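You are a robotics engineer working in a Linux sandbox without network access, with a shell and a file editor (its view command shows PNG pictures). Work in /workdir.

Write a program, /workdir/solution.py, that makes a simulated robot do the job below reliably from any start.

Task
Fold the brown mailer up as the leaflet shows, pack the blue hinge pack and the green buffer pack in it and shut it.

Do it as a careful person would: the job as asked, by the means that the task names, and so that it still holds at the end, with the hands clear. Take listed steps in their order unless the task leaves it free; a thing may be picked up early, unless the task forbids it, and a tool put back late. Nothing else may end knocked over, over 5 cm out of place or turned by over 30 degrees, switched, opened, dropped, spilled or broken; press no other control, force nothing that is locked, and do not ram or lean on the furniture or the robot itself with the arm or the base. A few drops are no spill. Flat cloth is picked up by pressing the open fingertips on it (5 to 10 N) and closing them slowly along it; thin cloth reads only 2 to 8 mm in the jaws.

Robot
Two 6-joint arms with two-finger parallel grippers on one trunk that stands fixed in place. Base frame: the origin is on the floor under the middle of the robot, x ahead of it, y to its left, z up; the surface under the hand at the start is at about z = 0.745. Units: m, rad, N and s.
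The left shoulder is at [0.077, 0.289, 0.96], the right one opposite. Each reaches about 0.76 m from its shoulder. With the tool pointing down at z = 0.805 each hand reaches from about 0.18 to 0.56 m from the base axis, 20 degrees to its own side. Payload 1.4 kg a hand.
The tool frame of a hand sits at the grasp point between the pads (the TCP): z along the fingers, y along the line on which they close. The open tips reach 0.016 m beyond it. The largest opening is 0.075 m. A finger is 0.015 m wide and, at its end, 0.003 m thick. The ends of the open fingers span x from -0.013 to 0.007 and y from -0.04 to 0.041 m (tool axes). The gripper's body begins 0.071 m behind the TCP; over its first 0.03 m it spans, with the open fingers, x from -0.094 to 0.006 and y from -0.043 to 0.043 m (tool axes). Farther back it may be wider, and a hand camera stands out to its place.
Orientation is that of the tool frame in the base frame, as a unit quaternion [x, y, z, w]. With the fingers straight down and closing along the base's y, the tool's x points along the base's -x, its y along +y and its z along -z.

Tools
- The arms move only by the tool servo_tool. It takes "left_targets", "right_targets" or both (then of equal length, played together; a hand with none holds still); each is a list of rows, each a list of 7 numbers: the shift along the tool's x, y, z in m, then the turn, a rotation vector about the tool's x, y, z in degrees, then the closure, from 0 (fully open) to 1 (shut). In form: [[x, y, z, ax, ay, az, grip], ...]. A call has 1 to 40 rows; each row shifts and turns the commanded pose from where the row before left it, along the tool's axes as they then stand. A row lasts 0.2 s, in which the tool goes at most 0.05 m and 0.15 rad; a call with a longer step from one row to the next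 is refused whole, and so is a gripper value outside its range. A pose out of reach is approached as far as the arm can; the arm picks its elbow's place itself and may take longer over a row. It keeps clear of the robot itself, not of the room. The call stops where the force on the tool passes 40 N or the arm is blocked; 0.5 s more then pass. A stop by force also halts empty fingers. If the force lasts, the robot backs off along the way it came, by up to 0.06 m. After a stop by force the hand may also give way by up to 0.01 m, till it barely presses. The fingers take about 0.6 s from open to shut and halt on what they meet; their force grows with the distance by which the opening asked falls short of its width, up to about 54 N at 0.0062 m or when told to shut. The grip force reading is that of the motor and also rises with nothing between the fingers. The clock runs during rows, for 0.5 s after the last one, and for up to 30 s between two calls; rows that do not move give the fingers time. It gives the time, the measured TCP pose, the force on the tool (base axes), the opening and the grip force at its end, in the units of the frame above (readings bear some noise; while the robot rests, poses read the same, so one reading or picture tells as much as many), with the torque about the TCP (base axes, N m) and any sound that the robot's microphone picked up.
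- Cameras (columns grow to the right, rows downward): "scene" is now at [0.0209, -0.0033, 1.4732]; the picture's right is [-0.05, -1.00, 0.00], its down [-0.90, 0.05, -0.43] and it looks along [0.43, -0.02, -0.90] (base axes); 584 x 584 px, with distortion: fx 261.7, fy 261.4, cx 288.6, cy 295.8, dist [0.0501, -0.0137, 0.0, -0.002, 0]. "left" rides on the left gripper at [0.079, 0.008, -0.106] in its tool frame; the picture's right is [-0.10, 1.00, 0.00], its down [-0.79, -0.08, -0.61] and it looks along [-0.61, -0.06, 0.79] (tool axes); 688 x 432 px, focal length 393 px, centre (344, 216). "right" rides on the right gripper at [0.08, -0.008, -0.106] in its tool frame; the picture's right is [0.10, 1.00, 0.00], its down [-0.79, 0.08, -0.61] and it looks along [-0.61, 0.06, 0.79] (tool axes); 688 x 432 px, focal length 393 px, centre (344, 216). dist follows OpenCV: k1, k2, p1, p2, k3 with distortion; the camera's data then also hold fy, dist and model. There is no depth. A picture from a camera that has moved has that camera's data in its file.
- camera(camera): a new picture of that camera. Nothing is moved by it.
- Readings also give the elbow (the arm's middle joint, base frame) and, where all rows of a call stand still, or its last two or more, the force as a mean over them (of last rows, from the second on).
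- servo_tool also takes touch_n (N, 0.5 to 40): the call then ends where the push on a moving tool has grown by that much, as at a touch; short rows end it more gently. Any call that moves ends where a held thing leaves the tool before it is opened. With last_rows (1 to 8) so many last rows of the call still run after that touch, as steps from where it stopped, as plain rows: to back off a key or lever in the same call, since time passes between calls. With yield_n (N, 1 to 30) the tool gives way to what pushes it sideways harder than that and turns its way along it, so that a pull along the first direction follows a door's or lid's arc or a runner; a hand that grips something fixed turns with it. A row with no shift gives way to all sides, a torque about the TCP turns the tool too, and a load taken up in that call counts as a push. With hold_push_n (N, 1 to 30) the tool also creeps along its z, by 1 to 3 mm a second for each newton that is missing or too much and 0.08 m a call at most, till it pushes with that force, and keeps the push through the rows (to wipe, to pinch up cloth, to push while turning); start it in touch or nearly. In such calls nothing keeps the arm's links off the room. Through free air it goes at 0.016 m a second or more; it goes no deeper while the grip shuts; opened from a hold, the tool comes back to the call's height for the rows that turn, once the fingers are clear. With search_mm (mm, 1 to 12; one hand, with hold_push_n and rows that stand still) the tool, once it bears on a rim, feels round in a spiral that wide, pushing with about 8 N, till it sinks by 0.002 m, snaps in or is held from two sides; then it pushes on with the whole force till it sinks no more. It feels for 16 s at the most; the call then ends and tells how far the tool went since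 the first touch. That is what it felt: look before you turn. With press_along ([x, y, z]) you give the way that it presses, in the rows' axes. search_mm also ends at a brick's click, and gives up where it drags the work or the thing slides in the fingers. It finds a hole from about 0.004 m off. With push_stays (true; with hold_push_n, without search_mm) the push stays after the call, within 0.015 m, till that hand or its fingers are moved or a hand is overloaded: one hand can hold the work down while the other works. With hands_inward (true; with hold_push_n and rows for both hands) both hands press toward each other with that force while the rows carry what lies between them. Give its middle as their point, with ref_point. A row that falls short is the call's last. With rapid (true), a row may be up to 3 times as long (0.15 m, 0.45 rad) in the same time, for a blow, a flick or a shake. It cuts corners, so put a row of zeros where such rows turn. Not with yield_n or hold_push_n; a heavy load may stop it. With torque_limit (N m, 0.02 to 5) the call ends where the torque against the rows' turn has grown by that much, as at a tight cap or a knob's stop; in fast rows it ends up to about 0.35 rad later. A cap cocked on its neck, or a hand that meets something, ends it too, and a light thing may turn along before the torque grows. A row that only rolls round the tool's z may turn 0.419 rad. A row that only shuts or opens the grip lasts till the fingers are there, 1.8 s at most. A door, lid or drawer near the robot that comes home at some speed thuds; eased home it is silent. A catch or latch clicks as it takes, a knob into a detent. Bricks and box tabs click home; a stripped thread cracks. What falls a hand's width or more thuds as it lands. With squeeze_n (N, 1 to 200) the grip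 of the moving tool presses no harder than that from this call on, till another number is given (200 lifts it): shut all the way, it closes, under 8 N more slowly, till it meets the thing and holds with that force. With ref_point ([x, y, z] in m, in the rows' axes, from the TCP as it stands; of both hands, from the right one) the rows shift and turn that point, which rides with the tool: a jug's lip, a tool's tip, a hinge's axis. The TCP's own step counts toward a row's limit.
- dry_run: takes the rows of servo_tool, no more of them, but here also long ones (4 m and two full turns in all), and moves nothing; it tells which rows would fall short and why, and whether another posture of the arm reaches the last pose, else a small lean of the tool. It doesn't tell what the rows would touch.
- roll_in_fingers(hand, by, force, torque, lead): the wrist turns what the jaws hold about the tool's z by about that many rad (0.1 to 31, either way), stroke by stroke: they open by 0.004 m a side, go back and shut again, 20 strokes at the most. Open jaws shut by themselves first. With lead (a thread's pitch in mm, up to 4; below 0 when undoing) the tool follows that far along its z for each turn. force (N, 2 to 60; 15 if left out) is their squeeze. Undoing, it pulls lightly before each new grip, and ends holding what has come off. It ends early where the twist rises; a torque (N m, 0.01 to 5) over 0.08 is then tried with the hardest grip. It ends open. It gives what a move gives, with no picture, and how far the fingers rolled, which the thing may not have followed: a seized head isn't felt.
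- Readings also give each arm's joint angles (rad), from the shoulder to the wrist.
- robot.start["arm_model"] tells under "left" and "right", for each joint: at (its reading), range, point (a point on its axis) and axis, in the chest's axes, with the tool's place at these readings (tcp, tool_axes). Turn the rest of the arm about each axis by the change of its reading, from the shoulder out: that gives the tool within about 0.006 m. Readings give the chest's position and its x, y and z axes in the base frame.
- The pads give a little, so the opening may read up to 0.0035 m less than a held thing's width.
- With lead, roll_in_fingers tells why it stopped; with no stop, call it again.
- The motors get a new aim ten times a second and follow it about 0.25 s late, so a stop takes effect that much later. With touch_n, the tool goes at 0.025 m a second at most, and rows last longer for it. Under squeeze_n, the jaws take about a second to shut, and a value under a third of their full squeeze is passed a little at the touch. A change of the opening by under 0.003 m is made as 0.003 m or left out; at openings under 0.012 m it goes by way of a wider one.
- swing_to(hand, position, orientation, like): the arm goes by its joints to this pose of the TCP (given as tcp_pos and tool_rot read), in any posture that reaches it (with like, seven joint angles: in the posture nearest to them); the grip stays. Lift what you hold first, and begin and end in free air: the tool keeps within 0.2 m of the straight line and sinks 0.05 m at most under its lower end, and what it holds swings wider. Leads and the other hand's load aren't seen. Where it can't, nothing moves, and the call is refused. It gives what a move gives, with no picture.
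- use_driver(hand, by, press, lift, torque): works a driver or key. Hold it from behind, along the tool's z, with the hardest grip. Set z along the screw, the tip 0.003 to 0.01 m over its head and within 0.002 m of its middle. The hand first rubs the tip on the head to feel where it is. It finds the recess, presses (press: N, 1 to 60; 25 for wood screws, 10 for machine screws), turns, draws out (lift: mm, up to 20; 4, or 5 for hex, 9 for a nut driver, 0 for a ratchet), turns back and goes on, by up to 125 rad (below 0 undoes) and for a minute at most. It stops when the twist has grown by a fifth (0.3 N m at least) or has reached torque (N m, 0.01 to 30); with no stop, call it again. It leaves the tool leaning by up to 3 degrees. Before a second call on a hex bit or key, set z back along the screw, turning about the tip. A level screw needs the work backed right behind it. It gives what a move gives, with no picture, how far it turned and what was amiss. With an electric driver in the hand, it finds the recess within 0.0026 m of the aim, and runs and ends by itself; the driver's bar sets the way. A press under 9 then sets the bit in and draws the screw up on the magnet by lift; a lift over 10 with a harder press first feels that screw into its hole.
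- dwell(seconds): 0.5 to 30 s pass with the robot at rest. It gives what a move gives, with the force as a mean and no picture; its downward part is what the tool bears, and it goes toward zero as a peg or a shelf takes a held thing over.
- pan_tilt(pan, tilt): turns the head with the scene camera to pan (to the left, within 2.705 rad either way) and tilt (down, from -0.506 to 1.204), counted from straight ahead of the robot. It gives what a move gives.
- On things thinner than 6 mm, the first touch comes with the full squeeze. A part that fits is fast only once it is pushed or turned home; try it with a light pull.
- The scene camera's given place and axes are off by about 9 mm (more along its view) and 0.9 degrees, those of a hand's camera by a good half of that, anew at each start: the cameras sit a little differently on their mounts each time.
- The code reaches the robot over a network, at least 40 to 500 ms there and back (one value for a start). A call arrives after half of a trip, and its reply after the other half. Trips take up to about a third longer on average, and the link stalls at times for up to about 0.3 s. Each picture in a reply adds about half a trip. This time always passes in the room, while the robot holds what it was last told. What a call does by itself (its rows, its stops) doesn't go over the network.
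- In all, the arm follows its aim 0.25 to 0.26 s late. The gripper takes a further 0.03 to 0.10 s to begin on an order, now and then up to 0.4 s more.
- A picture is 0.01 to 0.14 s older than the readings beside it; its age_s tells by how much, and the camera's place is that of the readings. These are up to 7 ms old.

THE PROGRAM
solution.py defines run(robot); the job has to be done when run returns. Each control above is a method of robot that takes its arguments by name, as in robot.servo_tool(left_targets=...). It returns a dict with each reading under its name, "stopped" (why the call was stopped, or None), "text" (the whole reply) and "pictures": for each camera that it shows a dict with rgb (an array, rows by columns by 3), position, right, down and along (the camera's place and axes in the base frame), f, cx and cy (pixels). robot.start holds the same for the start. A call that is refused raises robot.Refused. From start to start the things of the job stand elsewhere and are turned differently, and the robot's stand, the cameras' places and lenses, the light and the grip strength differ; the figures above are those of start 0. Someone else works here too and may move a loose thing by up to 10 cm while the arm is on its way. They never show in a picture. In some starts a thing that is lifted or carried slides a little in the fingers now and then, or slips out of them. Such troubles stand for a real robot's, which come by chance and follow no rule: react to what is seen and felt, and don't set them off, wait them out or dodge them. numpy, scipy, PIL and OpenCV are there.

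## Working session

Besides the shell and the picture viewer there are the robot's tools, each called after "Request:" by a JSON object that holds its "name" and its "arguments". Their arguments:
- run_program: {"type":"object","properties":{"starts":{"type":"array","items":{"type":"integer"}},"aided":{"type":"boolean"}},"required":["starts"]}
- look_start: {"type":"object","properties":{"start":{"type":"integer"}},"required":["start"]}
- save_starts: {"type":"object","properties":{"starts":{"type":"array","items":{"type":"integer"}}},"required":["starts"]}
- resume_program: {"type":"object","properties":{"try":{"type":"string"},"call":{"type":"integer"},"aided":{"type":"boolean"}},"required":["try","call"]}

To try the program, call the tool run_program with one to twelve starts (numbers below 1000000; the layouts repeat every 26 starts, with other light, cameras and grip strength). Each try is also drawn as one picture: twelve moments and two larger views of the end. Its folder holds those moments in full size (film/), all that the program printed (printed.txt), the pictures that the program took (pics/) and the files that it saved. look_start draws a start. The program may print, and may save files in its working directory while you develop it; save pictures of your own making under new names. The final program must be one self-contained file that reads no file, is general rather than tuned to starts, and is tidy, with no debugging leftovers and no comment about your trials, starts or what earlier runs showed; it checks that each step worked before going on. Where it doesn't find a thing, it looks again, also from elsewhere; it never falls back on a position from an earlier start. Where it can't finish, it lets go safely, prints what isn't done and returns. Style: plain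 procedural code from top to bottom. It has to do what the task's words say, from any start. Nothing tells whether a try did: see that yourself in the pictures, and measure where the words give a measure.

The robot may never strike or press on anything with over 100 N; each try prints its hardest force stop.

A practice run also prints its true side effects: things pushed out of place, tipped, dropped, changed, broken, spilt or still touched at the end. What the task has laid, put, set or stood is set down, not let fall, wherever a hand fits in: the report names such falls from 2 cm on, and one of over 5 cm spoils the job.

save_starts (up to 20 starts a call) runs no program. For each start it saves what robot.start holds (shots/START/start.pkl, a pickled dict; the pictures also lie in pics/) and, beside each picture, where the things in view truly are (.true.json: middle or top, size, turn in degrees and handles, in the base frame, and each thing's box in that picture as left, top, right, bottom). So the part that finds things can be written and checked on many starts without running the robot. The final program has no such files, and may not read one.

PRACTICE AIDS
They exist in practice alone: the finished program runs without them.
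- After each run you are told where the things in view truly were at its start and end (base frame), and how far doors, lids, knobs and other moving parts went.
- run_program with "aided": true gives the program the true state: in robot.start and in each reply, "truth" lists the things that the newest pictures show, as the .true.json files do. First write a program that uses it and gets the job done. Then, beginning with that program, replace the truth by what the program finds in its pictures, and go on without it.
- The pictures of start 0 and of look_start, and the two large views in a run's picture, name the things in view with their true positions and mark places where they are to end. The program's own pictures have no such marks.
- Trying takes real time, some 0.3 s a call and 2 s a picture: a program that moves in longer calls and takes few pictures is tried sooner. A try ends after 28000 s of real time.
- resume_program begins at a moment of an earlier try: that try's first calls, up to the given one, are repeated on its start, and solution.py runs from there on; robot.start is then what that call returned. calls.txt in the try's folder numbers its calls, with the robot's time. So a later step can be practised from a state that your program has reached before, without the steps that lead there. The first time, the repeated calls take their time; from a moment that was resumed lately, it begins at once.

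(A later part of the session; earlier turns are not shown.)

```bash
cd /workdir && cat src/d_walls.py
```

```text
# ------------------------------------------------------------------------------ holding and lifting

def bear_on(hand, x, y, tool, gap, force):
    """Holds flat card down with the fingertips."""
    go(hand, at((x, y, 130), tool, gap), at((x, y, 14)))
    go(hand, at((x, y, 3)), pressing(at((x, y, 3)), force), step=4)


def brace(hand):
    bear_on(hand, 0, 42, pointing(-90, 30, -90), 52.5, 14)


def lift_off(hand, x=0, y=10, z=130):
    """Eases a hand off what it bears on, takes it away by this much and parks it."""
    position = where(hand)
    go(hand, at(position), at(position + [x, y, z]))
    park(hand)


def flick(hand, edge, width, gap, top):
    """Bends up a flat flap: one fingertip is drawn onto its edge and whipped up, which hooks it."""
    tool = pointing(-90, 20)

    def fingertip(inward, z):
        return at(vec(edge[0], edge[1] - inward, z) - tool[:, 1] * gap / 2, tool, gap)

    def on_arc(angle):
        return fingertip(width - (width - 11) * cos(angle), 2 + (width - 11) * sin(angle))

    for _ in range(3):
        go(hand, fingertip(-4, max(50, where(hand)[2] - 40)), fingertip(-4, 12))
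        go(hand, fingertip(-4, 1), pressing(fingertip(-4, 1), 2.5), step=4)
        table = min(8, where(hand)[2] - fingertip(0, 0).position[2])
        go(hand, pressing(fingertip(-2, table), 2), pressing(fingertip(25, table), 1.5), step=4)
        wait(1)
        go(hand, fingertip(width - (width - 25) * cos(45), table + width * sin(45)), step=100, rapid=True)
        wait(0.5)
        if where(hand)[1] - aim(hand).position[1] > 6.5:
            break
        go(hand, fingertip(-15, 45), fingertip(-15, 70))
    go(hand, on_arc(55), on_arc(65), on_arc(top), step=10)
    wait(2)
    go(hand, on_arc(60), on_arc(45), fingertip(-15, 55), fingertip(-25, 75))


# ------------------------------------------------------------------------- the front and back walls

FRONT, BACK = -1, 1

# Corners of the hand camera and of the gripper's body, in the tool's axes.
BULK = np.array([(96, y, z) for y in (-20, 20) for z in (-116, -146)]
                + [(x, y, -83) for x in (6, -94) for y in (-45, 45)])


def on_ear(end, wall, ear, up, out, slant=20, gap=None):
    """The jaws round the ear of an end wall, so far up the wall and out along the ear."""
    upward = vec(end * cos(wall), 0, sin(wall))
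    outward = vec(-end * sin(wall) * sin(ear), cos(ear), cos(wall) * sin(ear))
    z, x = -outward * cos(slant) - upward * sin(slant), outward * sin(slant) - upward * cos(slant)
    position = vec(end * 66.5, 105, 1.5) + upward * up + outward * out
    return at(position, np.column_stack([x, np.cross(z, x), z]), gap)


def by_back_ear(wall, ear, clearance, x=0):
    """The back wall held by its ear, with the mailer lifted as far as the gripper's bulk needs."""
    point = on_ear(BACK, wall, ear, 45, 38)
    return moved(point, x=x, z=max(0, clearance - (BULK @ point.tool.T + point.position)[:, 2].min()))


def on_front_wall(angle, up, gap=None):
    return on_ear(FRONT, angle, 0, up, -135, 90, gap)


def draw_in_blank(hand):
    """Strokes the flat blank to where the hands reach all round it; it follows about half the way.

    A stroke beside the blank's middle also turns it, here a little towards the other hand.
    """
    for _ in range(7):
        way = vec(min(0, 300 - S.box['x']), np.clip(S.box['y'], -100, 100) - S.box['y'])
        length = np.linalg.norm(way)
        if length < 12:
            return
        x, y = rot_z(-S.box['yaw'])[:2, :2] @ way * [1, SIDE[hand]] / length
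        aside = np.clip(350 * (-2 - SIDE[hand] * S.box['yaw']) / length, -40, 40)
        stroke = vec(x, y) * (length + 26)
        bear_on(hand, 90 + aside * y, -aside * x, pointing(0, 28), 0, 4)
        go(hand, moved(aim(hand), *stroke), step=8)
        lift_off(hand)
        note_shift(hand, *stroke / 2)
        survey()
    raise RuntimeError('the blank has not come along')


def bend_up_back_ear(hand):
    """Gets the flat blank's back ear off the table, as a handle for the back wall."""
    beside = on_ear(BACK, 0, 36, 42, 90, 0, 38)
    bear_on(OTHER[hand], 20, 30, pointing(-90, 30), 0, 14)
    for _ in range(5):
        flick(hand, (95, 165), 60, OPEN, 84)
        go(hand, beside, on_ear(BACK, 0, 36, 42, 38, 0))
        lifted = pinch(hand)
        go(hand, at(gap=38), beside, moved(beside, z=40))
        if lifted:
            break
    require(lifted, 'the back ear cannot be lifted')
    lift_off(OTHER[hand])
    S.box[f'{hand} back ear'] = 36


def raise_back_wall(hand):
    """Overbends the back wall by its ear, then swings it back so that the front comes off the table."""
    wall, ear = S.box['back'], S.box[f'{hand} back ear']
    go(hand, on_ear(BACK, wall, ear, 45, 85, 0, 38), on_ear(BACK, wall, ear, 45, 38))
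    require(pinch(hand), 'the back ear is not in the jaws')
    shift = 420 - S.box['x']
    swing = ((20, 33, 10, 0), (45, 25, 20, 0), (70, 15, 25, 0), (90, 5, 25, shift / 3),
             (110, 0, 20, shift * 2 / 3), (130, -8, 22, shift), (148, -18, 22, shift))
    go(hand, *(by_back_ear(*pose) for pose in swing if pose[0] > wall), step=10, turn=4)
    note_shift(hand, shift)
    S.box.update({'back': 77, 'lid': 1, f'{hand} back ear': 8})
    require(opening(hand) > 1, 'the back ear has slipped out of the jaws')
    wait(28)
    swing = ((130, -8, 22), (110, 0, 20), (90, 5, 20), (75, 12, 15), (58, 20, 10))
    go(hand, *(by_back_ear(*pose) for pose in swing), step=10, turn=4)
    note_shift(hand, 12, -4, 3.3)


def raise_front_wall(hand):
    """Takes the front wall while the other hand keeps it off the table, and folds it up."""
    other = OTHER[hand]
    around = on_front_wall(47, 34, OPEN)
    go(hand, moved(around, x=-45, z=110))
    for _ in range(3):
        go(hand, moved(around, x=-45, z=12))
        go(hand, moved(around, z=8), step=8)
        if pinch(hand):
            break
        go(hand, at(gap=OPEN), moved(around, x=-45, z=12))
        go(other, moved(aim(other), z=5), step=4)
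    require(opening(hand) < 10, 'the front wall is not in the jaws')
    go(other, by_back_ear(74, 16, 6), step=10, turn=3)
    held = aim(other)
    go(other, at(gap=22))
    go(other, at(held.position - 70 * held.tool[:, 2] + [0, 0, 10]))
    park(other)
    shift = vec(408 - S.box['x'], SIDE[hand] * (np.clip(S.box['y'], -130, 130) - S.box['y']), 0)
    turn, way = -S.box['yaw'] * SIDE[hand], []
    for angle, share in ((60, 0), (75, 0.3), (90, 0.7), (105, 1)):
        point, turned = on_front_wall(angle, 30), rot_z(share * turn)
        way.append(at(turned @ point.position + share * shift + [0, 0, 2], turned @ point.tool))
    go(hand, *way, step=10, turn=4)
    note_shift(hand, *shift[:2], turn)
    go(hand, on_front_wall(85, 30), on_front_wall(58, 30), step=10, turn=4)
    go(hand, at(gap=22))
    go(hand, on_front_wall(58, 120))


def raise_end_walls():
    hand = S.lead
    survey({'back': 0}, {'back': 40}, {'back': 75})
    if S.box['back'] < 20:
        S.box['back'] = 0
        draw_in_blank(OTHER[hand])
        bend_up_back_ear(hand)
        survey()
        S.box['back'] = 0
    raise_back_wall(hand)
    raise_front_wall(OTHER[hand])
    survey({'front': 50}, {'front': 0})
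    require(S.box['front'] > 25 and S.box['back'] > 55, 'an end wall has not stayed up')


def crease_front_wall():
    """Pushes the front wall far over, so that it stays nearly upright."""
    hand, tool = OTHER[S.lead], pointing(0, 20, -90)

    def behind_wall(angle, up=50, force=0):
        return at((-66.5 - up * cos(angle) - 4.5 * sin(angle), -40, 1.5 + up * sin(angle) - 4.5 * cos(angle)),
                  tool, 0, vec(sin(angle), 0, cos(angle)) * force)

    survey()
    bear_on(OTHER[hand], 0, 205, pointing(-90, 30), 0, 22)
    go(hand, at((-135, -40, 100), tool, 0), at((-130, -40, 45)))
    swing = (30, 45, 60, 80, 100, 120, 135, 146)
    go(hand, *(behind_wall(angle, force=angle / 45) for angle in swing), step=10)
    wait(10)
    go(hand, behind_wall(130), behind_wall(110, 55), behind_wall(80, 60), at((-100, -40, 120)))
    park(hand)
    lift_off(OTHER[hand])
    survey({'front': 79}, {'front': 50})
    require(S.box['front'] > 65, 'the front wall has not stayed up')


# ---------------------------------------------------------------------------------------- the ears

def behind_ear(end, wall, ear, up, out, tool=None):
    """The shut fingertips against the outer face of an ear."""
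    share = np.interp(ear, (50, 110), (0, 1))
    if tool is None and end == FRONT:
        tool = pointing(-85 + 10 * share, 50, -20 - 25 * share)
    elif tool is None:
        tool = pointing(-90 + 30 * share, 50, 45 * share)
    outside = vec(end * sin(wall) * cos(ear), sin(ear), -cos(wall) * cos(ear))
    return at(on_ear(end, wall, ear, up, out).position + 4.5 * outside, tool, 0)


def push_in_ear(hand, end, wall):
    """Folds an ear in, pushing low on it so that its wall is not bent."""
    start = behind_ear(end, wall, -28 if end == FRONT else -15, 18, 56)
    go(hand, moved(start, y=70, z=90), moved(start, y=35, z=10), start)
    swing = ((0, 18, 50), (20, 18, 47), (40, 20, 45), (60, 22, 45),
             (80, 23, 45), (100, 23, 45), (120, 23, 45), (135, 23, 45))
    go(hand, *(behind_ear(end, wall, *pose) for pose in swing), step=12)
    wait(3)
    back = [behind_ear(end, wall, ear, 23, 45) for ear in (120, 95, 65)]
    go(hand, *back, moved(back[-1], y=50, z=40), step=15)
    go(hand, moved(aim(hand), y=20, z=60))


def overbend_ear(hand, end):
    """Folds an ear further in, once its wall is held upright by the other side."""
    tool = pointing(-90, 30, -95) if end == FRONT else pointing(-42, 40, -90)
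    swing = [behind_ear(end, 88, ear, 40, 46, tool) for ear in (35, 55, 75, 95, 115, 135, 158)]
    go(hand, moved(swing[0], y=20, z=70), swing[0])
    go(hand, *swing[1:], step=12)
    wait(8)
    go(hand, *swing[5:1:-1], moved(swing[2], y=25, z=70), step=15)


def fold_ears(hand):
    survey()
    brace(OTHER[hand])
    push_in_ear(hand, FRONT, 78)
    push_in_ear(hand, BACK, S.box['back'])
    park(hand)
    lift_off(OTHER[hand])
    S.box[f'{hand} front ear'] = 70
    survey({f'{hand} back ear': 72}, {f'{hand} back ear': 10})
    require(S.box['back'] > 60, 'the back wall has fallen')
    require(S.box[f'{hand} back ear'] > 50, f'the {hand} back ear has not stayed in')
    if sticks_out(side_view(hand), f'{hand} front ear'):
        S.box[f'{hand} front ear'] = 0
        raise RuntimeError(f'the {hand} front ear has not stayed in')


# ----------------------------------------------------------------------------------- the side walls

def across(y, z, lean, gap, pitch=28, x=-14):
    """The jaws closing across a side wall, leant outwards and pitched to keep clear of the lid."""
    return at((x, y, z), rot_x(-lean) @ pointing(0, pitch), gap)


def spanning(inner, outer):
    """The jaws with their two fingertips at these (y, z)."""
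    (y, z), span = (vec(*inner) + outer) / 2, vec(*outer) - inner
    return across(y, z, -np.degrees(np.arctan2(span[1], span[0])), np.linalg.norm(span))


def outer_tip_at(y, z, lean, gap):
    return across(y - gap / 2 * cos(lean), z + gap / 2 * sin(lean), lean, gap, pitch=25)


def inner_tip_at(y, z, lean, gap):
    return across(y + gap / 2 * cos(lean), z - gap / 2 * sin(lean), lean, gap)


def on_strip(outer, bend, along, under=0):
    """The (y, z) of a point on the side strip, so far beyond the top of its outer wall."""
    return (108 + 68 * cos(outer) + along * cos(outer + bend) + under * sin(outer + bend),
            1.5 + 68 * sin(outer) + along * sin(outer + bend) - under * cos(outer + bend))


def by_strip(outer, bend, along=42, gap=0):
    return across(*on_strip(outer, bend, along), 90 - outer - bend, gap, pitch=25)


def on_inner_wall(drop, along):
    """The (y, z) of a point on the inner wall as it turns down from the top of the outer one."""
    return 101 - along * cos(drop) - 1.5 * sin(drop), 69.5 - along * sin(drop) + 1.5 * cos(drop)


def lift_strip(hand):
    """Gets a side strip off the table and creases it, so that it stays raised."""
    for _ in range(6):
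        flick(hand, (0, 248), 72, 30, 75)
        go(hand, outer_tip_at(275, 50, 45, 60), outer_tip_at(266, 4, 55, 60), outer_tip_at(222, 4, 55, 60),
           step=12)
        if pinch(hand):
            break
        go(hand, at(gap=52), outer_tip_at(275, 50, 45, 60))
    require(opening(hand) > 1, f'the {hand} side strip cannot be lifted')
    swing = ((15, 28), (30, 20), (45, 15), (60, 12), (80, 10))
    go(hand, *(by_strip(*pose) for pose in swing), step=12, turn=4)
    wait(5)
    go(hand, by_strip(60, 12), by_strip(40, 12), step=12, turn=4)
    go(hand, at(gap=30))
    go(hand, by_strip(40, 10, 95, 30), inner_tip_at(270, 90, 48, 0))


def stand_up_strip(hand):
    """Pushes the strip up from below till one finger is behind the outer wall and one over the rest."""
    go(hand, inner_tip_at(270, 50, 52, 0), inner_tip_at(262, 18, 52, 0), inner_tip_at(235, 25, 54, 0),
       inner_tip_at(*on_strip(20, 15, 37, 3), 56, 0))
    go(hand, inner_tip_at(*on_strip(40, 20, 37, 3), 58, 20), inner_tip_at(*on_strip(60, 22, 37, 3), 60, 45),
       inner_tip_at(*on_strip(80, 25, 37, 3), 62, 62), spanning((86, 99), (116, 45)),
       spanning((71, 83), (111, 42)), step=10, turn=4)


def crease_strip(hand):
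    go(hand, spanning((67, 72), (111, 39)), spanning((66, 62), (111, 36)), spanning((68, 52), (111, 32)),
       step=10, turn=4)
    wait(10)


def roll_in_strip(hand):
    """Rolls the inner wall down over the ears, then pinches the double wall and slides it into its slots."""
    roll = ((32, 50, 111, 25), (45, 56, 111, 18), (60, 56, 111, 15), (72, 56, 111, 14), (80, 56, 109.5, 12))
    go(hand, *(spanning(on_inner_wall(drop, along), outer) for drop, along, *outer in roll),
       across(103, 14, 0, 10), step=8, turn=3)
    S.heard = ''
    for _ in range(3):
        go(hand, at(gap=0), squeeze_n=200)
        wait(1)
        go(hand, across(104.5, 28, 0, 0), step=4, turn=2)
        go(hand, at(gap=0), squeeze_n=18)
        go(hand, *(pressing(across(104.5, 22 - force / 3, 0, 0), force) for force in (8, 16, 20)), step=4)
        wait(2)
        go(hand, at(where(hand)), step=4)
        if 'click' in S.heard:
            break
        go(hand, at(gap=16), across(104.5, 24, 0, 16), step=4)
    go(hand, at(gap=24), squeeze_n=200)
    lift_off(hand, -10, 0, 100)


def clamp_ears(hand):
    """Holds the mailer down and its end walls upright by the ears of the side that is still open."""
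    go(hand, at((0, 200, 170), pointing(-90, 20, 45), OPEN), at((0, 92, 100), pointing(-90, 50, 90)))
    go(hand, at((0, 92, 76)), pressing(at((0, 92, 73)), 5), step=4)
    go(hand, pressing(at((0, 92, 72)), 12), pressing(at((0, 92, 68), gap=24), 20), step=0.7)


def unclamp_ears(hand):
    position = where(hand)
    go(hand, at(position), at(position + [0, 10, 40]), at((0, 200, 170), pointing(-90, 20, 45)))
    park(hand)


def grip_side_wall(hand, force=0, x=-14):
    """Holds the tray by a finished side wall, bearing down with a force."""
    go(hand, across(104.5, 130, 0, 30, x=x), across(104.5, 45, 0, 30, x=x))
    require(pinch(hand), f'the {hand} side wall is not in the jaws')
    go(hand, pressing(aim(hand), force), step=4)


def free_side_wall(hand):
    go(hand, at(where(hand)))
    go(hand, at(gap=30))
    lift_off(hand, -20, 0, 100)


def survey_side(hand):
    """Looks at a side strip; tells whether it is locked in."""
    names = [f'{hand} {part}' for part in ('outer', 'top', 'inner')]
    stages = ((90, 90, 90), (70, 60, 70), (50, 45, 60), (35, 10, 10), (1, 1, 1))
    survey(*(dict(zip(names, angles)) for angles in stages))
    return S.box[names[0]] > 82


def fold_side_wall(order):
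    """Rolls the first or the second side strip up over its ears and locks it into the floor."""
    hand = S.lead if order == 'first' else OTHER[S.lead]
    other = OTHER[hand]
    if not survey_side(hand):
        flat = S.box[f'{hand} outer'] < 20
        if order == 'first':
            brace(other)
        else:
            centre_mailer()
            grip_side_wall(other, 14)
        if flat and order == 'second':
            overbend_ear(hand, FRONT)
            overbend_ear(hand, BACK)
        if flat:
            lift_strip(hand)
        stand_up_strip(hand)
        if order == 'first':
            lift_off(other)
            clamp_ears(other)
        crease_strip(hand)
        if order == 'first':
            unclamp_ears(other)
        roll_in_strip(hand)
        if order == 'second':
            free_side_wall(other)
        S.box.update({'front': 88, 'back': 88, f'{hand} front ear': 90, f'{hand} back ear': 90})
        require(survey_side(hand), f'the {hand} side wall has not locked')
    go(hand, at((0, 103, 130), pointing(0, 22, -90), 0), at((0, 103, 85)))
    go(hand, at((0, 103, 73)), pressing(at((0, 103, 72)), 22), step=4)
    wait(2)
    go(hand, at((0, 103, 72)), at((0, 103, 130)))
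    require(survey_side(hand), f'the {hand} side wall has not locked')


def centre_mailer():
    """Sees to it that the tray stands where both hands reach all round it; returns a view of it."""
    for _ in range(3):
        view = survey()
        if np.hypot(S.box['x'] - 420, S.box['y']) < 15 and abs(S.box['yaw']) < 6:
            return view
        grip_side_wall(S.lead, x=-36)
        S.box.update(x=420, y=0, yaw=0)
        go(S.lead, across(104.5, 45, 0, 0, x=-36), step=12, turn=3)
        free_side_wall(S.lead)
    raise RuntimeError('the tray has not come along')
```

```bash
cd /workdir && cat src/e_packs.py src/f_lid.py
```

```text
# ---------------------------------------------------------------------------------------- the packs

def to_mailer(hand, x, y, bearing):
    """A place on the table and a bearing, from the base frame to a hand's mailer frame."""
    axes, origin = frame_of(S.box)
    position = axes.T @ (vec(x, y, S.box['z']) - origin)
    return position * [1, SIDE[hand], 1], (bearing - S.box['yaw']) * SIDE[hand]


def can_take(hand, point):
    """Whether a hand reaches a pose, with its bulk clear of the tray and of the upright lid."""
    position, tool = pose_at(hand, joints_for(hand, point.position, point.tool, S.arm[hand].home))
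    x, y, z = (BULK @ tool.T + position).T
    misses = np.linalg.norm([position - point.position, rotation_vector(tool @ point.tool.T)], axis=1)
    return misses.max() < 2 and not np.any((y < 128) & (x > -85) & (z < 90) | (y < 175) & (x > 45))


def hovering(grasp):
    return at(grasp.position + grasp.tool @ [30, 0, -78], grasp.tool, OPEN)


def plan_grasp(hand, place, pitch):
    """A pitched grasp across a pack's width that keeps the hand's camera off the robot, or None."""
    x, y, bearing = place
    bearing = (bearing + 90) % 180 - 90
    for heading in (bearing, bearing - np.copysign(180, bearing)):
        middle, azimuth = to_mailer(hand, x, y, heading)
        grasp = at(middle + [0, 0, 7], pointing(azimuth, pitch, azimuth), OPEN)
        camera = x - (96 * cos(pitch) + 162 * sin(pitch)) * cos(heading) - 20 * abs(sin(heading))
        poses = (grasp, moved(grasp, z=70), grasp if pitch else hovering(grasp))
        if camera > TRUNK and abs(heading) < 120 and all(can_take(hand, pose) for pose in poses):
            return grasp
    return None


def drag_pack(hand, start, end):
    """Slides a pack with the shut fingertips on its top; one that leans or stands on edge is laid flat."""
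    way = ((min(start[0], -8), max(start[1], 200), 130), (*start, 75), (*start, 15))

    def merit(tool):
        nearest = S.box['x'] + start[0] + (BULK @ tool[0]).min()
        return min(nearest, TRUNK), sum(can_take(hand, at(position, tool)) for position in way)

    attitudes = ((0, 38), (-45, 42, -10), (-90, 20), (-90, 45), (-90, 20, -90))
    tool = max((pointing(*attitude) for attitude in attitudes), key=merit)
    go(hand, at(way[0], tool, 0), at(way[1]))
    for z in range(60, 0, -8):
        go(hand, at((*start, z)), step=5)
        if where(hand)[2] > z + 4:
            break
    go(hand, pressing(at((*start, where(hand)[2])), 4), pressing(at((*end, 22)), 4), step=6)
    lag = np.clip(end - where(hand)[:2], -20, 20)
    go(hand, moved(aim(hand), *lag), step=4)
    lift_off(hand, -15, 0, 110)


def search_pack(name):
    """A hand and a place where it can take a pack. One that lies badly is first drawn into the open."""
    for _ in range(3):
        view = centre_mailer()
        place, spot = find_pack(view, name), spot_of(view, name)
        for hand in HANDS:
            for x, y in ((330, 330), (470, 330), (400, 450), (300, 200)):
                if place is None and spot is None:
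                    go(hand, at(to_mailer(hand, x, SIDE[hand] * y, 0)[0] + [0, 0, 220], pointing(0, 0), OPEN))
                    view = look(hand)
                    place, spot = find_pack(view, name), spot_of(view, name)
            park(hand)
        require(place or spot is not None, f'the {name} is not to be seen')
        x, y = to_mailer('left', *place)[0][:2] if place else spot
        hand = 'left' if y > 0 else 'right'
        if place and abs(y) > 190 and plan_grasp(hand, place, 0):
            return hand, place
        drag_pack(hand, (x, abs(y)), (np.clip(x, -50, -10), 300 if abs(abs(y) - 300) > 40 else 370))
    raise RuntimeError(f'the {name} cannot be taken as it lies')


def look_closely(hand, name, place):
    """A pack's place as the hand's camera sees it from just above; the pack may have been moved."""
    for _ in range(3):
        upright = plan_grasp(hand, place, 0)
        require(upright, f'the {name} lies out of reach')
        go(hand, moved(hovering(upright), z=50), hovering(upright))
        before, place = place, find_pack(look(hand), name)
        require(place, f'the {name} is not where it was')
        if np.hypot(place[0] - before[0], place[1] - before[1]) < 15:
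            break
    return place


def offset_in_jaws(hand, name):
    """How far the middle of the held pack lies ahead of the fingertips, judged by its near end."""
    width, length, _ = PACKS[name][0]
    require(abs(opening(hand) - width) < 6, f'the {name} is not in the jaws')
    position, tool = pose_at(hand, settled_joints(hand))
    points = coloured_points(look(hand), name, max(0, position[2] - 5)) * [1, SIDE[hand], 1] - position
    ahead = points[np.abs(points @ tool[:, 1]) < width / 3] @ np.cross(tool[:, 1], [0, 0, 1])
    offset = np.percentile(ahead, 1) + length / 2 if len(ahead) > 500 else np.inf
    require(abs(offset) < 14, f'the {name} sits badly in the jaws')
    return offset


def take_pack(hand, name, grasp):
    require(grasp, f'the {name} lies out of reach')
    go(hand, moved(grasp, z=70), moved(grasp, z=30))
    go(hand, grasp, step=10)
    go(hand, at(gap=0), squeeze_n=20)
    offset_in_jaws(hand, name)


def put_in(name, y):
    """Lays a pack lengthwise in the tray, this far to the left of its middle.

    The hand is pitched to clear the upright lid. A pack that cannot be taken so is first turned square.
    """
    hand, place = search_pack(name)
    place = look_closely(hand, name, place)
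    if plan_grasp(hand, place, 28) is None:
        take_pack(hand, name, plan_grasp(hand, place, 0))
        aside = SIDE[hand] * np.clip(aim(hand).position[1], 280, 380)
        place = (S.box['x'] - 20, S.box['y'] + aside, S.box['yaw'])
        go(hand, at(to_mailer(hand, *place)[0] + [0, 0, 7], pointing(0, 0)), step=12)
        go(hand, at(gap=OPEN), squeeze_n=200)
        go(hand, moved(aim(hand), z=80))
        place = look_closely(hand, name, place)
    take_pack(hand, name, plan_grasp(hand, place, 28))
    held = aim(hand)
    go(hand, moved(held, z=25), at((-8, max(240, held.position[1]), 35), pointing(0, 28)), at((-8, 230, 35)))
    spot = vec(4 - offset_in_jaws(hand, name), SIDE[hand] * y)
    for way in (((-8, 180, 102), (-8, spot[1], 102)), ((*spot, 70), (*spot, 35))):
        go(hand, *map(at, way))
        require(opening(hand) > 40, f'the {name} has slipped out of the jaws')
    go(hand, at((*(2 * spot - where(hand)[:2]), 9)), step=5)
    go(hand, at(gap=opening(hand) + 10), squeeze_n=200)
    go(hand, moved(aim(hand), x=-19, z=120), moved(aim(hand), x=-30, y=200, z=130))


def in_tray(spot):
    return spot is not None and (np.abs(spot) < (75, 100)).all()


def pack(name):
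    """Gets a pack into its own half of the tray, clear of the walls where the lid's flaps go in."""
    view = survey()
    spot, other = (spot_of(view, each) for each in sorted(PACKS, key=lambda each: each != name))
    if not in_tray(spot):
        side = -other[1] if in_tray(other) else 1 if spot is None else spot[1]
        put_in(name, np.copysign(37, side))
        require(in_tray(spot_of(survey(), name)), f'the {name} is not in the tray')

# ------------------------------------------------------------------------------------------ the lid

def on_lid(lid, point):
    """A point on the lid at this angle, given from the middle of its hinge with the lid upright."""
    return vec(66.5, 0, 70) + rot_y(-lid) @ point


def on_tuck(lid, tuck, y, along, outside=0):
    return on_lid(lid, vec(0, y, 128) + rot_y(-tuck) @ vec(outside, 0, along))


def by_tuck(lid, tuck, y=66, gap=None):
    """The jaws round the tuck flap, from the side."""
    return at(on_tuck(lid, tuck, y, 32), rot_y(-lid - tuck) @ pointing(-90, 75, -90), gap)


def by_wing(wing, along=32, gap=None):
    """The jaws round a wing of the upright lid."""
    point = vec(-along * sin(wing), 97 + along * cos(wing), 72)
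    return at(on_lid(0, point), pointing(wing - 90, 62, wing - 90), gap)


def behind_wing(wing, gap=50):
    """One fingertip against the outer face of a wing, the other one behind the lid."""
    point = vec(-43 * sin(wing) + 2 * cos(wing) + gap / 2, 97 + 43 * cos(wing) + 2 * sin(wing), 58)
    return at(on_lid(0, point), pointing(-90, 74, -90), gap)


def squeezing_wing(wing):
    """The jaws closing a wing towards the lid."""
    gap = 45 * sin(wing) + 5
    return at(on_lid(0, vec(1.5 - gap / 2, 97 + 45 * cos(wing), 58)), pointing(-90, 74, -90), gap)


def behind_lid(lid, force=0):
    return at(on_lid(lid, vec(5, 30, 100)), pointing(-104, 56, -104), 0, rot_y(-lid) @ [-force, 0, 0])


def front_tip_on_tuck(lid, tuck, pitch):
    tool = pointing(0, pitch, -90)
    return at(on_tuck(lid, tuck, 22, 36, 1.5) + 29 * tool[:, 1], tool, 58)


def astride(lid, tuck, force):
    """One fingertip on the tuck flap and one on the lid, so that the jaws set the angle between them."""
    front, back = on_tuck(lid, tuck, 22, 36, 1.5), on_lid(lid, vec(1.5, 22, 96))
    span = back - front
    tool = pointing(0, np.degrees(np.arctan2(span[2], span[0])), -90)
    return at((front + back) / 2, tool, np.linalg.norm(span), (force, 0, -force / 3))


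def back_tip_on_lid(lid, pitch, gap, force):
    tool = pointing(0, pitch, -90)
    return pressing(at(on_lid(lid, vec(1.5, 22, 96)) - tool[:, 1] * gap / 2, tool, gap), force)


def steady(hand, x=-30):
    """Holds the tray down by the top of a side wall, whose outer edge nests between the fingertips."""
    for y in (106, 102, 110):
        top = across(y, 71, 30, 5, pitch=20, x=x)
        go(hand, moved(top, y=45, z=70), moved(top, z=15))
        go(hand, moved(top, z=3), pressing(top, 7), step=4)
        if where(hand)[2] > 57:
            go(hand, pressing(top, 25))
        if where(hand)[2] > 50:
            return
        go(hand, at(where(hand)), at(where(hand) + [0, 20, 90]))
    raise RuntimeError(f'the {hand} hand slips off the side wall')


def fold_tuck(hand):
    centre_mailer()
    grip_side_wall(OTHER[hand], 18, -36)
    tuck = S.box['tuck']
    go(hand, by_tuck(0, tuck, 170, 45), by_tuck(0, tuck))
    require(pinch(hand), 'the tuck flap is not in the jaws')
    go(hand, *(by_tuck(-angle / 7, angle) for angle in range(20, 141, 20) if angle > tuck), step=12)
    wait(10)
    go(hand, by_tuck(-10, 115), by_tuck(-3, 95), by_tuck(3, 78), step=12)
    go(hand, at(gap=37))
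    go(hand, by_tuck(0, 78, 170))
    park(hand)
    free_side_wall(OTHER[hand])
    survey({'tuck': 75}, {'tuck': 10})
    require(S.box['tuck'] > 55, 'the tuck flap has not stayed bent')


def survey_wing(name):
    """Looks at a wing of the lid; tells whether it is bent in far enough to pass the side wall."""
    survey({name: 88}, {name: 45}, {name: 10})
    return S.box[name] > 85.5


def fold_wing(hand):
    """Bends a wing of the lid in, then squeezes it right over so that it stays square."""
    name = f'{hand} wing'
    if survey_wing(name):
        return
    centre_mailer()
    steady(OTHER[hand])
    if S.box[name] < 30:
        go(hand, by_wing(0, 110, 45), by_wing(0))
        require(pinch(hand), f'the {name} is not in the jaws')
        go(hand, *(by_wing(angle) for angle in (20, 40, 60, 82)), step=12)
        wait(8)
        go(hand, by_wing(62), by_wing(45), step=12)
        go(hand, at(gap=30))
        go(hand, by_wing(40, 105))
    start = behind_wing(20)
    go(hand, moved(start, -20, 70, 10), moved(start, y=40), moved(start, y=5))
    go(hand, *(behind_wing(angle) for angle in (40, 60, 80, 100, 120)), step=10)
    go(hand, *(squeezing_wing(angle) for angle in (130, 140, 160)), step=8)
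    wait(10)
    go(hand, squeezing_wing(135), behind_wing(110, 53), behind_wing(80, 55), step=10)
    go(hand, moved(behind_wing(80, 55), y=80, z=20))
    park(hand)
    lift_off(OTHER[hand], 0, 50, 60)
    require(survey_wing(name), f'the {name} has not stayed in')


def measure_lid(hand):
    """Looks at the lid from the side; from above, a half-open lid has the outline of a shut one."""
    survey(*({'lid': angle} for angle in (1, 20, 35, 89)))
    S.box = likeliest(side_view(hand), [dict(S.box, lid=angle) for angle in range(91, -10, -2)])
    return S.box['lid']


def tip_lid(hand):
    """Pushes the lid over till its wings are in the tray, so that it stays half shut."""
    survey(*({'lid': angle} for angle in (1, 20, 35)))
    if S.box['lid'] < 15:
        for side in HANDS:
            fold_wing(side)
    steady(OTHER[hand], 15)
    start = behind_lid(-8)
    go(hand, moved(start, 10, 130, 20), moved(start, y=60), start)
    go(hand, *(behind_lid(angle, 3) for angle in (10, 25, 40, 55, 66)), step=10)
    wait(10)
    go(hand, behind_lid(55), behind_lid(35), moved(behind_lid(35), y=90, z=50))
    park(hand)
    lift_off(OTHER[hand], 0, 50, 60)
    require(measure_lid(OTHER[hand]) > 25, 'the lid has not stayed tipped')


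def shut_lid(hand):
    """Bends the tuck flap under, leads it down behind the front wall and presses the lid home."""
    if S.box['lid'] <= 25:
        tip_lid(hand)
    survey()
    steady(OTHER[hand], -5)
    start = front_tip_on_tuck(20, 75, 18)
    go(hand, at(start.position + [-20, 60, 40], pointing(0, 30, -90), start.gap), moved(start, z=20))
    go(hand, *(front_tip_on_tuck(lid, 78, pitch) for lid, pitch in ((30, 15), (40, 12), (48, 10))), step=8)
    go(hand, astride(50, 90, 1), astride(50, 105, 2.5), astride(52, 122, 3.5), step=6, turn=4)
    go(hand, astride(62, 120, 3.5), astride(69, 116, 3), step=6, turn=3)
    go(hand, back_tip_on_lid(72, 35, 48, 4), back_tip_on_lid(76, 18, 55, 4), back_tip_on_lid(80, 0, 58, 4),
       step=6, turn=4)
    go(hand, back_tip_on_lid(90, 0, 58, 4), back_tip_on_lid(91, 0, 58, 10), step=5)
    wait(25)
    go(hand, back_tip_on_lid(90, 0, 58, 0), back_tip_on_lid(80, 0, 58, 0), step=4)
    lift_off(hand, 0, 0, 90)
    lift_off(OTHER[hand], 0, 50, 60)
    require(measure_lid(OTHER[hand]) > 78, 'the lid has not stayed shut')


# ------------------------------------------------------------------------------------------ the job

STEPS = [
    ('finding the mailer', calibrate),
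    ('raising the front and back walls', raise_end_walls),
    ('creasing the front wall', crease_front_wall),
    ('folding in the left ears', fold_ears, 'left'),
    ('folding in the right ears', fold_ears, 'right'),
    ('locking the first side wall', fold_side_wall, 'first'),
    ('locking the second side wall', fold_side_wall, 'second'),
    ('centring the tray', centre_mailer),
    ('packing the blue hinge pack', pack, 'blue hinge pack'),
    ('packing the green buffer pack', pack, 'green buffer pack'),
    ('folding the tuck flap', fold_tuck, 'left'),
    ('folding in the left wing', fold_wing, 'left'),
    ('folding in the right wing', fold_wing, 'right'),
    ('tipping the lid', tip_lid, 'right'),
    ('shutting the lid', shut_lid, 'right'),
]


def release(hand):
    """Sets down a pack that a hand holds, eases the hand and opens it a little."""
    if S.arm[hand].gap == 0 and opening(hand) > 40:
        held = aim(hand)
        if play(hand, plan(hand, [moved(held, z=8 - held.position[2])], 5, 5)[0], touch_n=8) is not None:
            take_measured_pose(hand)
    go(hand, at(where(hand)), step=8)
    go(hand, at(gap=min(OPEN, opening(hand) + 20)), squeeze_n=200)


def back_out(hand):
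    held = aim(hand)
    if held.position[2] < 170 or abs(held.position[1]) < 200:
        go(hand, at(held.position - 60 * held.tool[:, 2] + [0, 0, 10]), step=12)
        go(hand, moved(aim(hand), y=20, z=max(0, 130 - aim(hand).position[2])))
    park(hand)


def let_go():
    """Frees both hands; one that is blocked does not hold up the other."""
    for stage in (release, back_out):
        for hand in HANDS:
            with suppress(RuntimeError, S.robot.Refused):
                stage(hand)


def attempt(step, *arguments):
    """Runs a step, up to seven times; returns what kept it from being done, or None."""
    for _ in range(7):
        try:
            step(*arguments)
            return None
        except Exception as trouble:
            reason = str(trouble)
        let_go()
    return reason


def run(robot):
    set_up(robot)
    for index, (_, *step) in enumerate(STEPS):
        trouble = attempt(*step)
        if trouble:
            print(f'Not done, because {trouble}:', ', '.join(name for name, *_ in STEPS[index:]))
            return
```

```bash
cd /workdir && cat dev/x7.py; cat dev/roll.py; cat dev/mk.py; cat dev/hooks.py; python3 dev/roll.py 098 095 | head -80
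```

```text
def run(robot):
    r=Proxy(robot); ck=pickle.loads(RESUME); s,d=pickle.loads(ck['state']); vars(S).update(s); vars(D).update(d); D.calls=0; S.robot=r; S.reply=r.start
    hand=S.lead
    for h in HANDS: take_measured_pose(h)
    S.arm[hand].gap=10
    S.heard=''
    for lean,sq,forces in TRIES:
        log('TRY',lean,sq)
        go(hand, at(gap=0), squeeze_n=200)
        wait(1)
        go(hand, across(104.5, 28, 0, 0), step=4, turn=2)
        go(hand, at(gap=0), squeeze_n=sq)
        go(hand, *(pressing(across(104.5, 22 - force / 3, lean, 0), force) for force in forces), step=4)
        wait(2)
        go(hand, at(where(hand)), step=4)
        if 'click' in S.heard:
            break
        go(hand, at(gap=16), across(104.5, 24, 0, 16), step=4)
    print([l[:150] for l in open('log.txt').read().split('\n') if 'run:12' in l or 'wait' in l or 'TRY' in l or '!' in l])
TRIES=[(0,18,(8,16,20)),(7,18,(8,16,20)),(7,18,(8,16,20)),(0,26,(8,18,28))]
# state of the side wall being rolled, at some moments
import glob,re,sys
for pat in sys.argv[1:]:
  for d in sorted(glob.glob('/workdir/runs/%s*'%pat)):
    try: L=open(d+'/log.txt').read().split('\n')
    except OSError: continue
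    ang={}; out=[]; n=0
    for l in L:
        if 'TRUE' in l or '|' in l:
            for k,v in re.findall(r'(\w+)=(-?\d+)',l.split('|')[-1]): ang[k]=int(v)
        if l.startswith('== STEP 5'): on=True
        if l.startswith('== STEP 6'): break
        m=re.match(r'\d+ t=\d+ (\w) (crease_strip:1|roll_in_strip:3|roll_in_strip:7|roll_in_strip:11|clamp_ears:4) (\[.*?\]) e (\[.*?\])',l)
        if 'left the tool' in l: out.append('STOP')
        if m:
            h=m[1] if m[2][:2]!='cl' else 'lr'[m[1]=='l']; e=' '.join(m[4].strip('[]').split())
            if m[2]=='roll_in_strip:7': continue
            if m[2][:2]=='cl': out.append('clamp z%s'%m[3].strip('[]').split()[2]); continue
            out.append('| e %s T%d I%d F%d B%d'%(e,ang[h+'T'],ang[h+'I'],ang['F'],ang['B']))
    print(d[-3:],' '.join(out)[:175])
# mk.py [final] [RUN:step] [until=N] : builds solution.py
import sys,glob,pickle
s='\n\n\n'.join(open(f).read().strip('\n') for f in sorted(glob.glob('/workdir/src/*.py')))+'\n'; A=sys.argv[1:]
if 'final' not in A:
    res=None; until=None
    for a in A:
        if a.startswith('until='): until=int(a[6:])
        elif ':' in a:
            run,step=a.split(':'); d=glob.glob('/workdir/runs/%s*'%run); assert len(d)==1,d
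            ck=[c for c in pickle.load(open(d[0]+'/ck.pkl','rb'))['ck'] if c['tag']=='step' and c['step']==int(step)][0]; res=pickle.dumps(ck); print('resume',d[0].split('/')[-1],'call',ck['call'],'t',ck['t'])
    s+=open('/workdir/dev/hooks.py').read()+'RESUME=%r\nUNTIL=%r\n'%(res,until)
    s+=''.join(open('/workdir/dev/'+a).read() for a in A if a.endswith('.py'))
compile(s,'solution.py','exec'); open('/workdir/solution.py','w').write(s); print(len(s.split('\n')),'lines')

# ==== development hooks
import pickle, sys, traceback
np.set_printoptions(precision=1,suppress=True,linewidth=200)
D=SimpleNamespace(calls=0,log=open('log.txt','w'),ck=[],ang={},true0=None,blank=None,raw=None,things={},surveys=[],last='')
def log(*a): D.log.write(' '.join(str(x) for x in a)+'\n'); D.log.flush()
def _ab(n):
    w=n.split(); return {'front':'F','back':'B','lid':'Lid','tuck':'Tuck'}.get(n) or w[0][0]+{'front':'fe','back':'be','outer':'O','top':'T','inner':'I','wing':'W'}[w[1]]
_TN={'front wall':'F','back wall':'B','lid':'Lid','tuck flap':'Tuck'}
for _s in HANDS: _TN.update({_s+' '+a:_s[0]+b for a,b in (('front ear','fe'),('back ear','be'),('outer wall','O'),('wall top','T'),('inner wall','I'),('lid wing','W'))})
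class Proxy:
    def __init__(s,r): s._r=r; s.start=r.start; s.Refused=r.Refused; s.note(r.start)
    def note(s,r):
        t=r.get('truth')
        if t is None: return
        for x in (t['things'] if isinstance(t,dict) else t):
            n=x['name'].replace('brown mailer ','')
            if n in _TN and 'now' in x: D.ang[_TN[n]]=x['now']
            if n=='brown mailer': D.raw=(np.array(x['centre'])*1e3,x['yaw']+90,x['tilt'])
            if n in PACKS: D.things[n]=(np.array(x['centre'])*1e3,x['yaw']+90,x['tilt'])
    def __getattr__(s,name):
        def f(**kw):
            D.calls+=1
            try: r=getattr(s._r,name)(**kw)
            except s.Refused as e: log('  ! REFUSED',D.calls,name,e); raise
            s.note(r)
            extra=[l for l in r['text'].split('\n') if l and not l.startswith(('time_s','left_','right_','left joints','right joints','chest','head pan','stopped','stops so far','pictures','camera'))] if name!='camera' else []
            if r.get('stopped') or extra: log('  !',D.calls,r.get('stopped') or '',extra)
            return r
        return f
def _inbox(t):
    c=rot_z(D.blank[1]-D.true0[1])@(t[0]-D.true0[0])+D.blank[0] if D.true0 else t[0]; a,o=frame_of(S.box); return a.T@(c-o),t[1]-(D.true0[1]-D.blank[1] if D.true0 else 0)-S.box['yaw'],t[2]
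def _state(full=False):
    if D.raw is None: return ''
    p,y,t=_inbox(D.raw); now={n:round(a) for n,a in D.ang.items()}; old=D.last or {}
    s='box %s %.0f%s '%(np.round(p).astype(int),y,' TILT %d'%t if t>2 else '')+' '.join('%s=%d'%(n,a) for n,a in sorted(now.items()) if (a if full else abs(a-old.get(n,0))>1))
    D.last={n:(a if full or abs(a-old.get(n,0))>1 else old.get(n,0)) for n,a in now.items()}; return s
def _caller():
    f=sys._getframe(2)
    while f.f_code.co_name in ('pinch','<genexpr>','go'): f=f.f_back
    return '%s:%d'%(f.f_code.co_name,f.f_lineno-f.f_code.co_firstlineno)
_go,_wait,_survey,_attempt,_run,_require,_fit,_find,_adjust=go,wait,survey,attempt,run,require,fit_mailer,find_pack,adjust
def go(hand,*way,**kw):
    c=_caller(); _go(hand,*way,**kw); p,R=pose_at(hand,settled_joints(hand)); a=aim(hand); e=p-a.position; w=[x for x in way if x.position is not None]
    short=np.linalg.norm(w[-1].position-a.position) if w else 0
    if c.startswith('park') and np.linalg.norm(e)<4: return
    log('%d t=%.0f %s %s'%(D.calls,S.reply['time_s'],hand[0],c),np.round(p).astype(int),'e',np.round(e).astype(int),'%.0f'%np.linalg.norm(rotation_vector(R@a.tool.T)),'F',np.round(S.reply[hand+'_ft_force']).astype(int),'op %.0f'%opening(hand),'SHORT %.0f'%short if short>2 else '','|',_state())
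def wait(seconds):
    _wait(seconds)
    if seconds>1: log('%d   wait %g |'%(D.calls,seconds),_state())
def fit_mailer(view,box,slack):
    b,q=_fit(view,box,slack); m=silhouette(view,b); e=evidence(view); D.q='q=%.2f miss=%d extra=%d'%(q,np.sum((e<0)&grown(m,-1)),np.sum((e>0)&grown(m,20)&~grown(m,1)))
    if q<=.45: log('  POOR FIT',D.q)
    return b,q
def survey(*g):
    old=dict(S.box); c=_caller()
    try: v=_survey(*g)
    finally: D.surveys.append(dict(call=D.calls,box=old,guesses=g,ang=dict(D.ang)))
    log('%d SURVEY %s at %.0f %.0f %.1f moved %.0f %.0f'%(D.calls,c,S.box['x'],S.box['y'],S.box['yaw'],S.box['x']-old['x'],S.box['y']-old['y']),D.q,' '.join('%s=%.0f'%(_ab(n),S.box[n]) for n in PANELS if S.box[n] not in (0,90)),'\n      TRUE',_state(True))
    return v
def find_pack(view,name):
    r=_find(view,name); t=D.things.get(name)
    log('%d PACK'%D.calls,name,view.camera,r and np.array(r),'true',t and (rot_z(D.blank[1]-D.true0[1])@(t[0]-D.true0[0])+D.blank[0],round((t[1]+D.blank[1]-D.true0[1])%180),t[2])); return r
def adjust(s,f,rough):
    r=_adjust(s,f,rough)
    if len(f)==2:
        log('ADJUST',len(s),'misfit %.2f'%r,{k:round(S.box[k],1) for k in ('x','y','z','yaw')},D.raw,*[(h,S.arm[h].errors) for h in HANDS])
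        if D.raw: D.true0=D.raw; D.blank=(frame_of(S.box)[1],S.box['yaw'])
    return r
def require(c,t):
    if not c: log('%d FAILED'%D.calls,t)
    _require(c,t)
def checkpoint(tag):
    D.ck.append(dict(tag=tag,call=D.calls,t=S.reply['time_s'],step=D.step,state=pickle.dumps(({k:v for k,v in vars(S).items() if k not in ('robot','reply')},{k:getattr(D,k) for k in ('ang','true0','blank','raw','things')}))))
    pickle.dump(dict(ck=D.ck,surveys=D.surveys),open('ck.pkl','wb'))
def attempt(step,*a):
    D.step=[i for i,s in enumerate(_ALL) if s[1:]==(step,*a)][0]; log('== STEP',D.step,step.__name__,*a,'call',D.calls,'t=%.0f'%S.reply['time_s']); checkpoint('step'); r=_attempt(step,*a)
    for n,t in D.things.items():
        if step is pack and n==a[0]: log('   PLACED',*_inbox(t))
    return r
_ALL=list(STEPS); _set_up=set_up
def set_up(robot):
    if RESUME is None: return _set_up(robot)
    ck=pickle.loads(RESUME); assert abs(ck['t']-robot.start['time_s'])<8,(ck['t'],robot.start['time_s'])
    s,d=pickle.loads(ck['state']); vars(S).update(s); vars(D).update(d); D.calls=ck['call']; S.robot=robot; S.reply=robot.start
    if 'left_joint angles' not in S.reply: _wait(0.5)
def run(robot):
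    STEPS[:]=_ALL[pickle.loads(RESUME)['step'] if RESUME else 0:UNTIL]
    try: _run(Proxy(robot)); log('== END t=%.0f'%S.reply['time_s'],_state(True))
    except BaseException: log(traceback.format_exc()); raise
    finally: checkpoint('end')
_ml=measure_lid
def measure_lid(h):
    r=_ml(h); log('%d LID'%D.calls,r,'true',D.ang.get('Lid')); return r
_spot,_oij=spot_of,offset_in_jaws
def spot_of(v,n):
    r=_spot(v,n); t=D.things.get(n); log('%d SPOT'%D.calls,n[:5],r,'true',t and '%s %.0f %.0f'%_inbox(t)); return r
def offset_in_jaws(h,n):
    r=_oij(h,n); t=D.things.get(n); log('%d INJAWS'%D.calls,r,'true',t and _inbox(t)[0]*[1,SIDE[h],1]-where(h),t and t[2]); return r
_so=sticks_out
def sticks_out(view,name):
    patch=silhouette(view,dict(S.box,**{name:0}))&~silhouette(view,S.box); log('%d EARCHECK'%D.calls,view.camera,'patch',patch.sum(),'mean %.2f'%evidence(view)[patch].mean(),'true',D.ang.get(view.camera[0]+'fe')); return _so(view,name)
150 clamp z53 | e 8 -5 13 T67 I36 F90 B73 | e 11 -12 12 T70 I109 F84 B86 | e -8 5 1 T80 I100 F84 B86
151 clamp z55 | e 10 -4 12 T66 I41 F89 B72 STOP | e 5 -7 4 T69 I110 F85 B87 | e -13 6 -2 T77 I103 F85 B87
152 clamp z55 | e 5 -4 15 T67 I33 F92 B71 | e 10 -19 15 T86 I80 F86 B87 | e -8 1 -14 T78 I103 F86 B87 | e -8 5 3 T80 I101 F86 B85
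153 clamp z53 | e 6 -4 11 T66 I43 F87 B72 | e 7 -10 10 T69 I108 F84 B87 | e -9 1 1 T79 I102 F84 B87
154 clamp z55 | e 7 -4 14 T66 I36 F89 B72 | e 10 -18 14 T84 I84 F87 B86 | e 0 -1 9 T81 I99 F87 B86
155 clamp z57 | e 9 -6 15 T66 I34 F90 B71 STOP STOP STOP | e 9 -11 12 T69 I108 F86 B86 | e -5 3 4 T81 I100 F86 B86
156 clamp z56 | e 8 -6 17 T68 I28 F92 B70 | e 9 -13 11 T70 I106 F86 B87 | e -5 0 2 T80 I100 F86 B87
157 clamp z54 | e 8 -6 12 T66 I38 F89 B71 STOP | e 9 -11 9 T68 I110 F84 B85 | e -13 2 0 T68 I112 F84 B85 | e -15 1 -1 T69 I112 F84 B85 | e -15 2 -1 T69 I112 F84 B85
158 clamp z56 | e 8 0 8 T67 I58 F87 B72 STOP STOP STOP | e 9 -9 11 T70 I110 F84 B85 | e -7 3 2 T77 I103 F84 B85
159 clamp z56 | e 5 -4 11 T68 I38 F92 B71 | e 9 -18 11 T86 I81 F86 B87 | e -6 1 -5 T69 I110 F86 B87 | e -8 7 2 T81 I99 F86 B87
160 clamp z57 | e 5 -7 16 T70 I27 F92 B73 | e 10 -21 15 T89 I76 F86 B86 | e -6 -4 5 T76 I98 F86 B86 | e -8 3 3 T81 I100 F86 B86
161 clamp z56 | e 5 -3 10 T66 I42 F92 B72 | e 9 -16 13 T77 I93 F86 B86 | e -4 1 7 T69 I110 F86 B86
132 clamp z57 | e 7 -6 16 T70 I29 F92 B70 | e 10 -17 13 T77 I93 F86 B86 | e -7 0 4 T80 I100 F86 B86
133 clamp z55 | e 11 -6 18 T69 I25 F92 B73 | e 12 -18 11 T88 I77 F86 B87 | e -7 2 -12 T72 I107 F86 B87 | e -6 6 1 T82 I99 F86 B87
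134 clamp z56 | e 8 -8 18 T68 I28 F92 B72 | e 9 -19 15 T87 I80 F86 B87 | e -11 3 -12 T76 I103 F86 B87 | e -7 5 3 T80 I100 F86 B85
135 clamp z58 | e 9 -9 19 T70 I22 F92 B72 | e 12 -18 15 T86 I81 F85 B85 | e -3 1 -11 T81 I101 F85 B85
136 clamp z54 | e 6 -7 17 T69 I28 F92 B72 | e 9 -20 14 T86 I81 F86 B88 | e -3 -2 7 T72 I100 F86 B88 | e -2 3 6 T77 I103 F86 B86
137 clamp z53 | e 7 -11 18 T70 I23 F92 B71 | e 10 -19 12 T88 I77 F86 B87 | e -8 -2 1 T70 I107 F86 B87 | e -12 5 1 T80 I100 F86 B85
138 clamp z56 | e 8 -3 13 T68 I36 F92 B72 | e 9 -14 13 T78 I91 F85 B85 | e -3 3 7 T70 I110 F85 B85 | e -8 6 2 T80 I100 F85 B85
139 clamp z54 | e 9 -6 15 T70 I31 F92 B71 | e 11 -19 14 T91 I73 F86 B86 | e -9 -3 2 T69 I109 F86 B86 | e -9 -1 2 T75 I106 F86 B86
140 clamp z53 | e 6 -4 15 T68 I31 F92 B71 | e 11 -17 12 T86 I81 F86 B87 | e -7 -1 -12 T73 I107 F86 B87 | e -8 5 2 T81 I100 F86 B87
141 clamp z57 | e 7 -8 19 T70 I24 F92 B70 | e 11 -13 13 T70 I107 F86 B86 | e -5 -1 2 T81 I100 F86 B86
142 clamp z56 | e 7 -6 18 T67 I29 F92 B72 | e 9 -20 15 T84 I83 F86 B86 | e -5 0 7 T67 I113 F86 B86 | e -6 2 5 T80 I100 F86 B86
143 clamp z57 | e 6 -4 13 T66 I39 F87 B71 | e 8 -18 13 T79 I91 F87 B87 | e -5 0 5 T76 I104 F87 B87
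```

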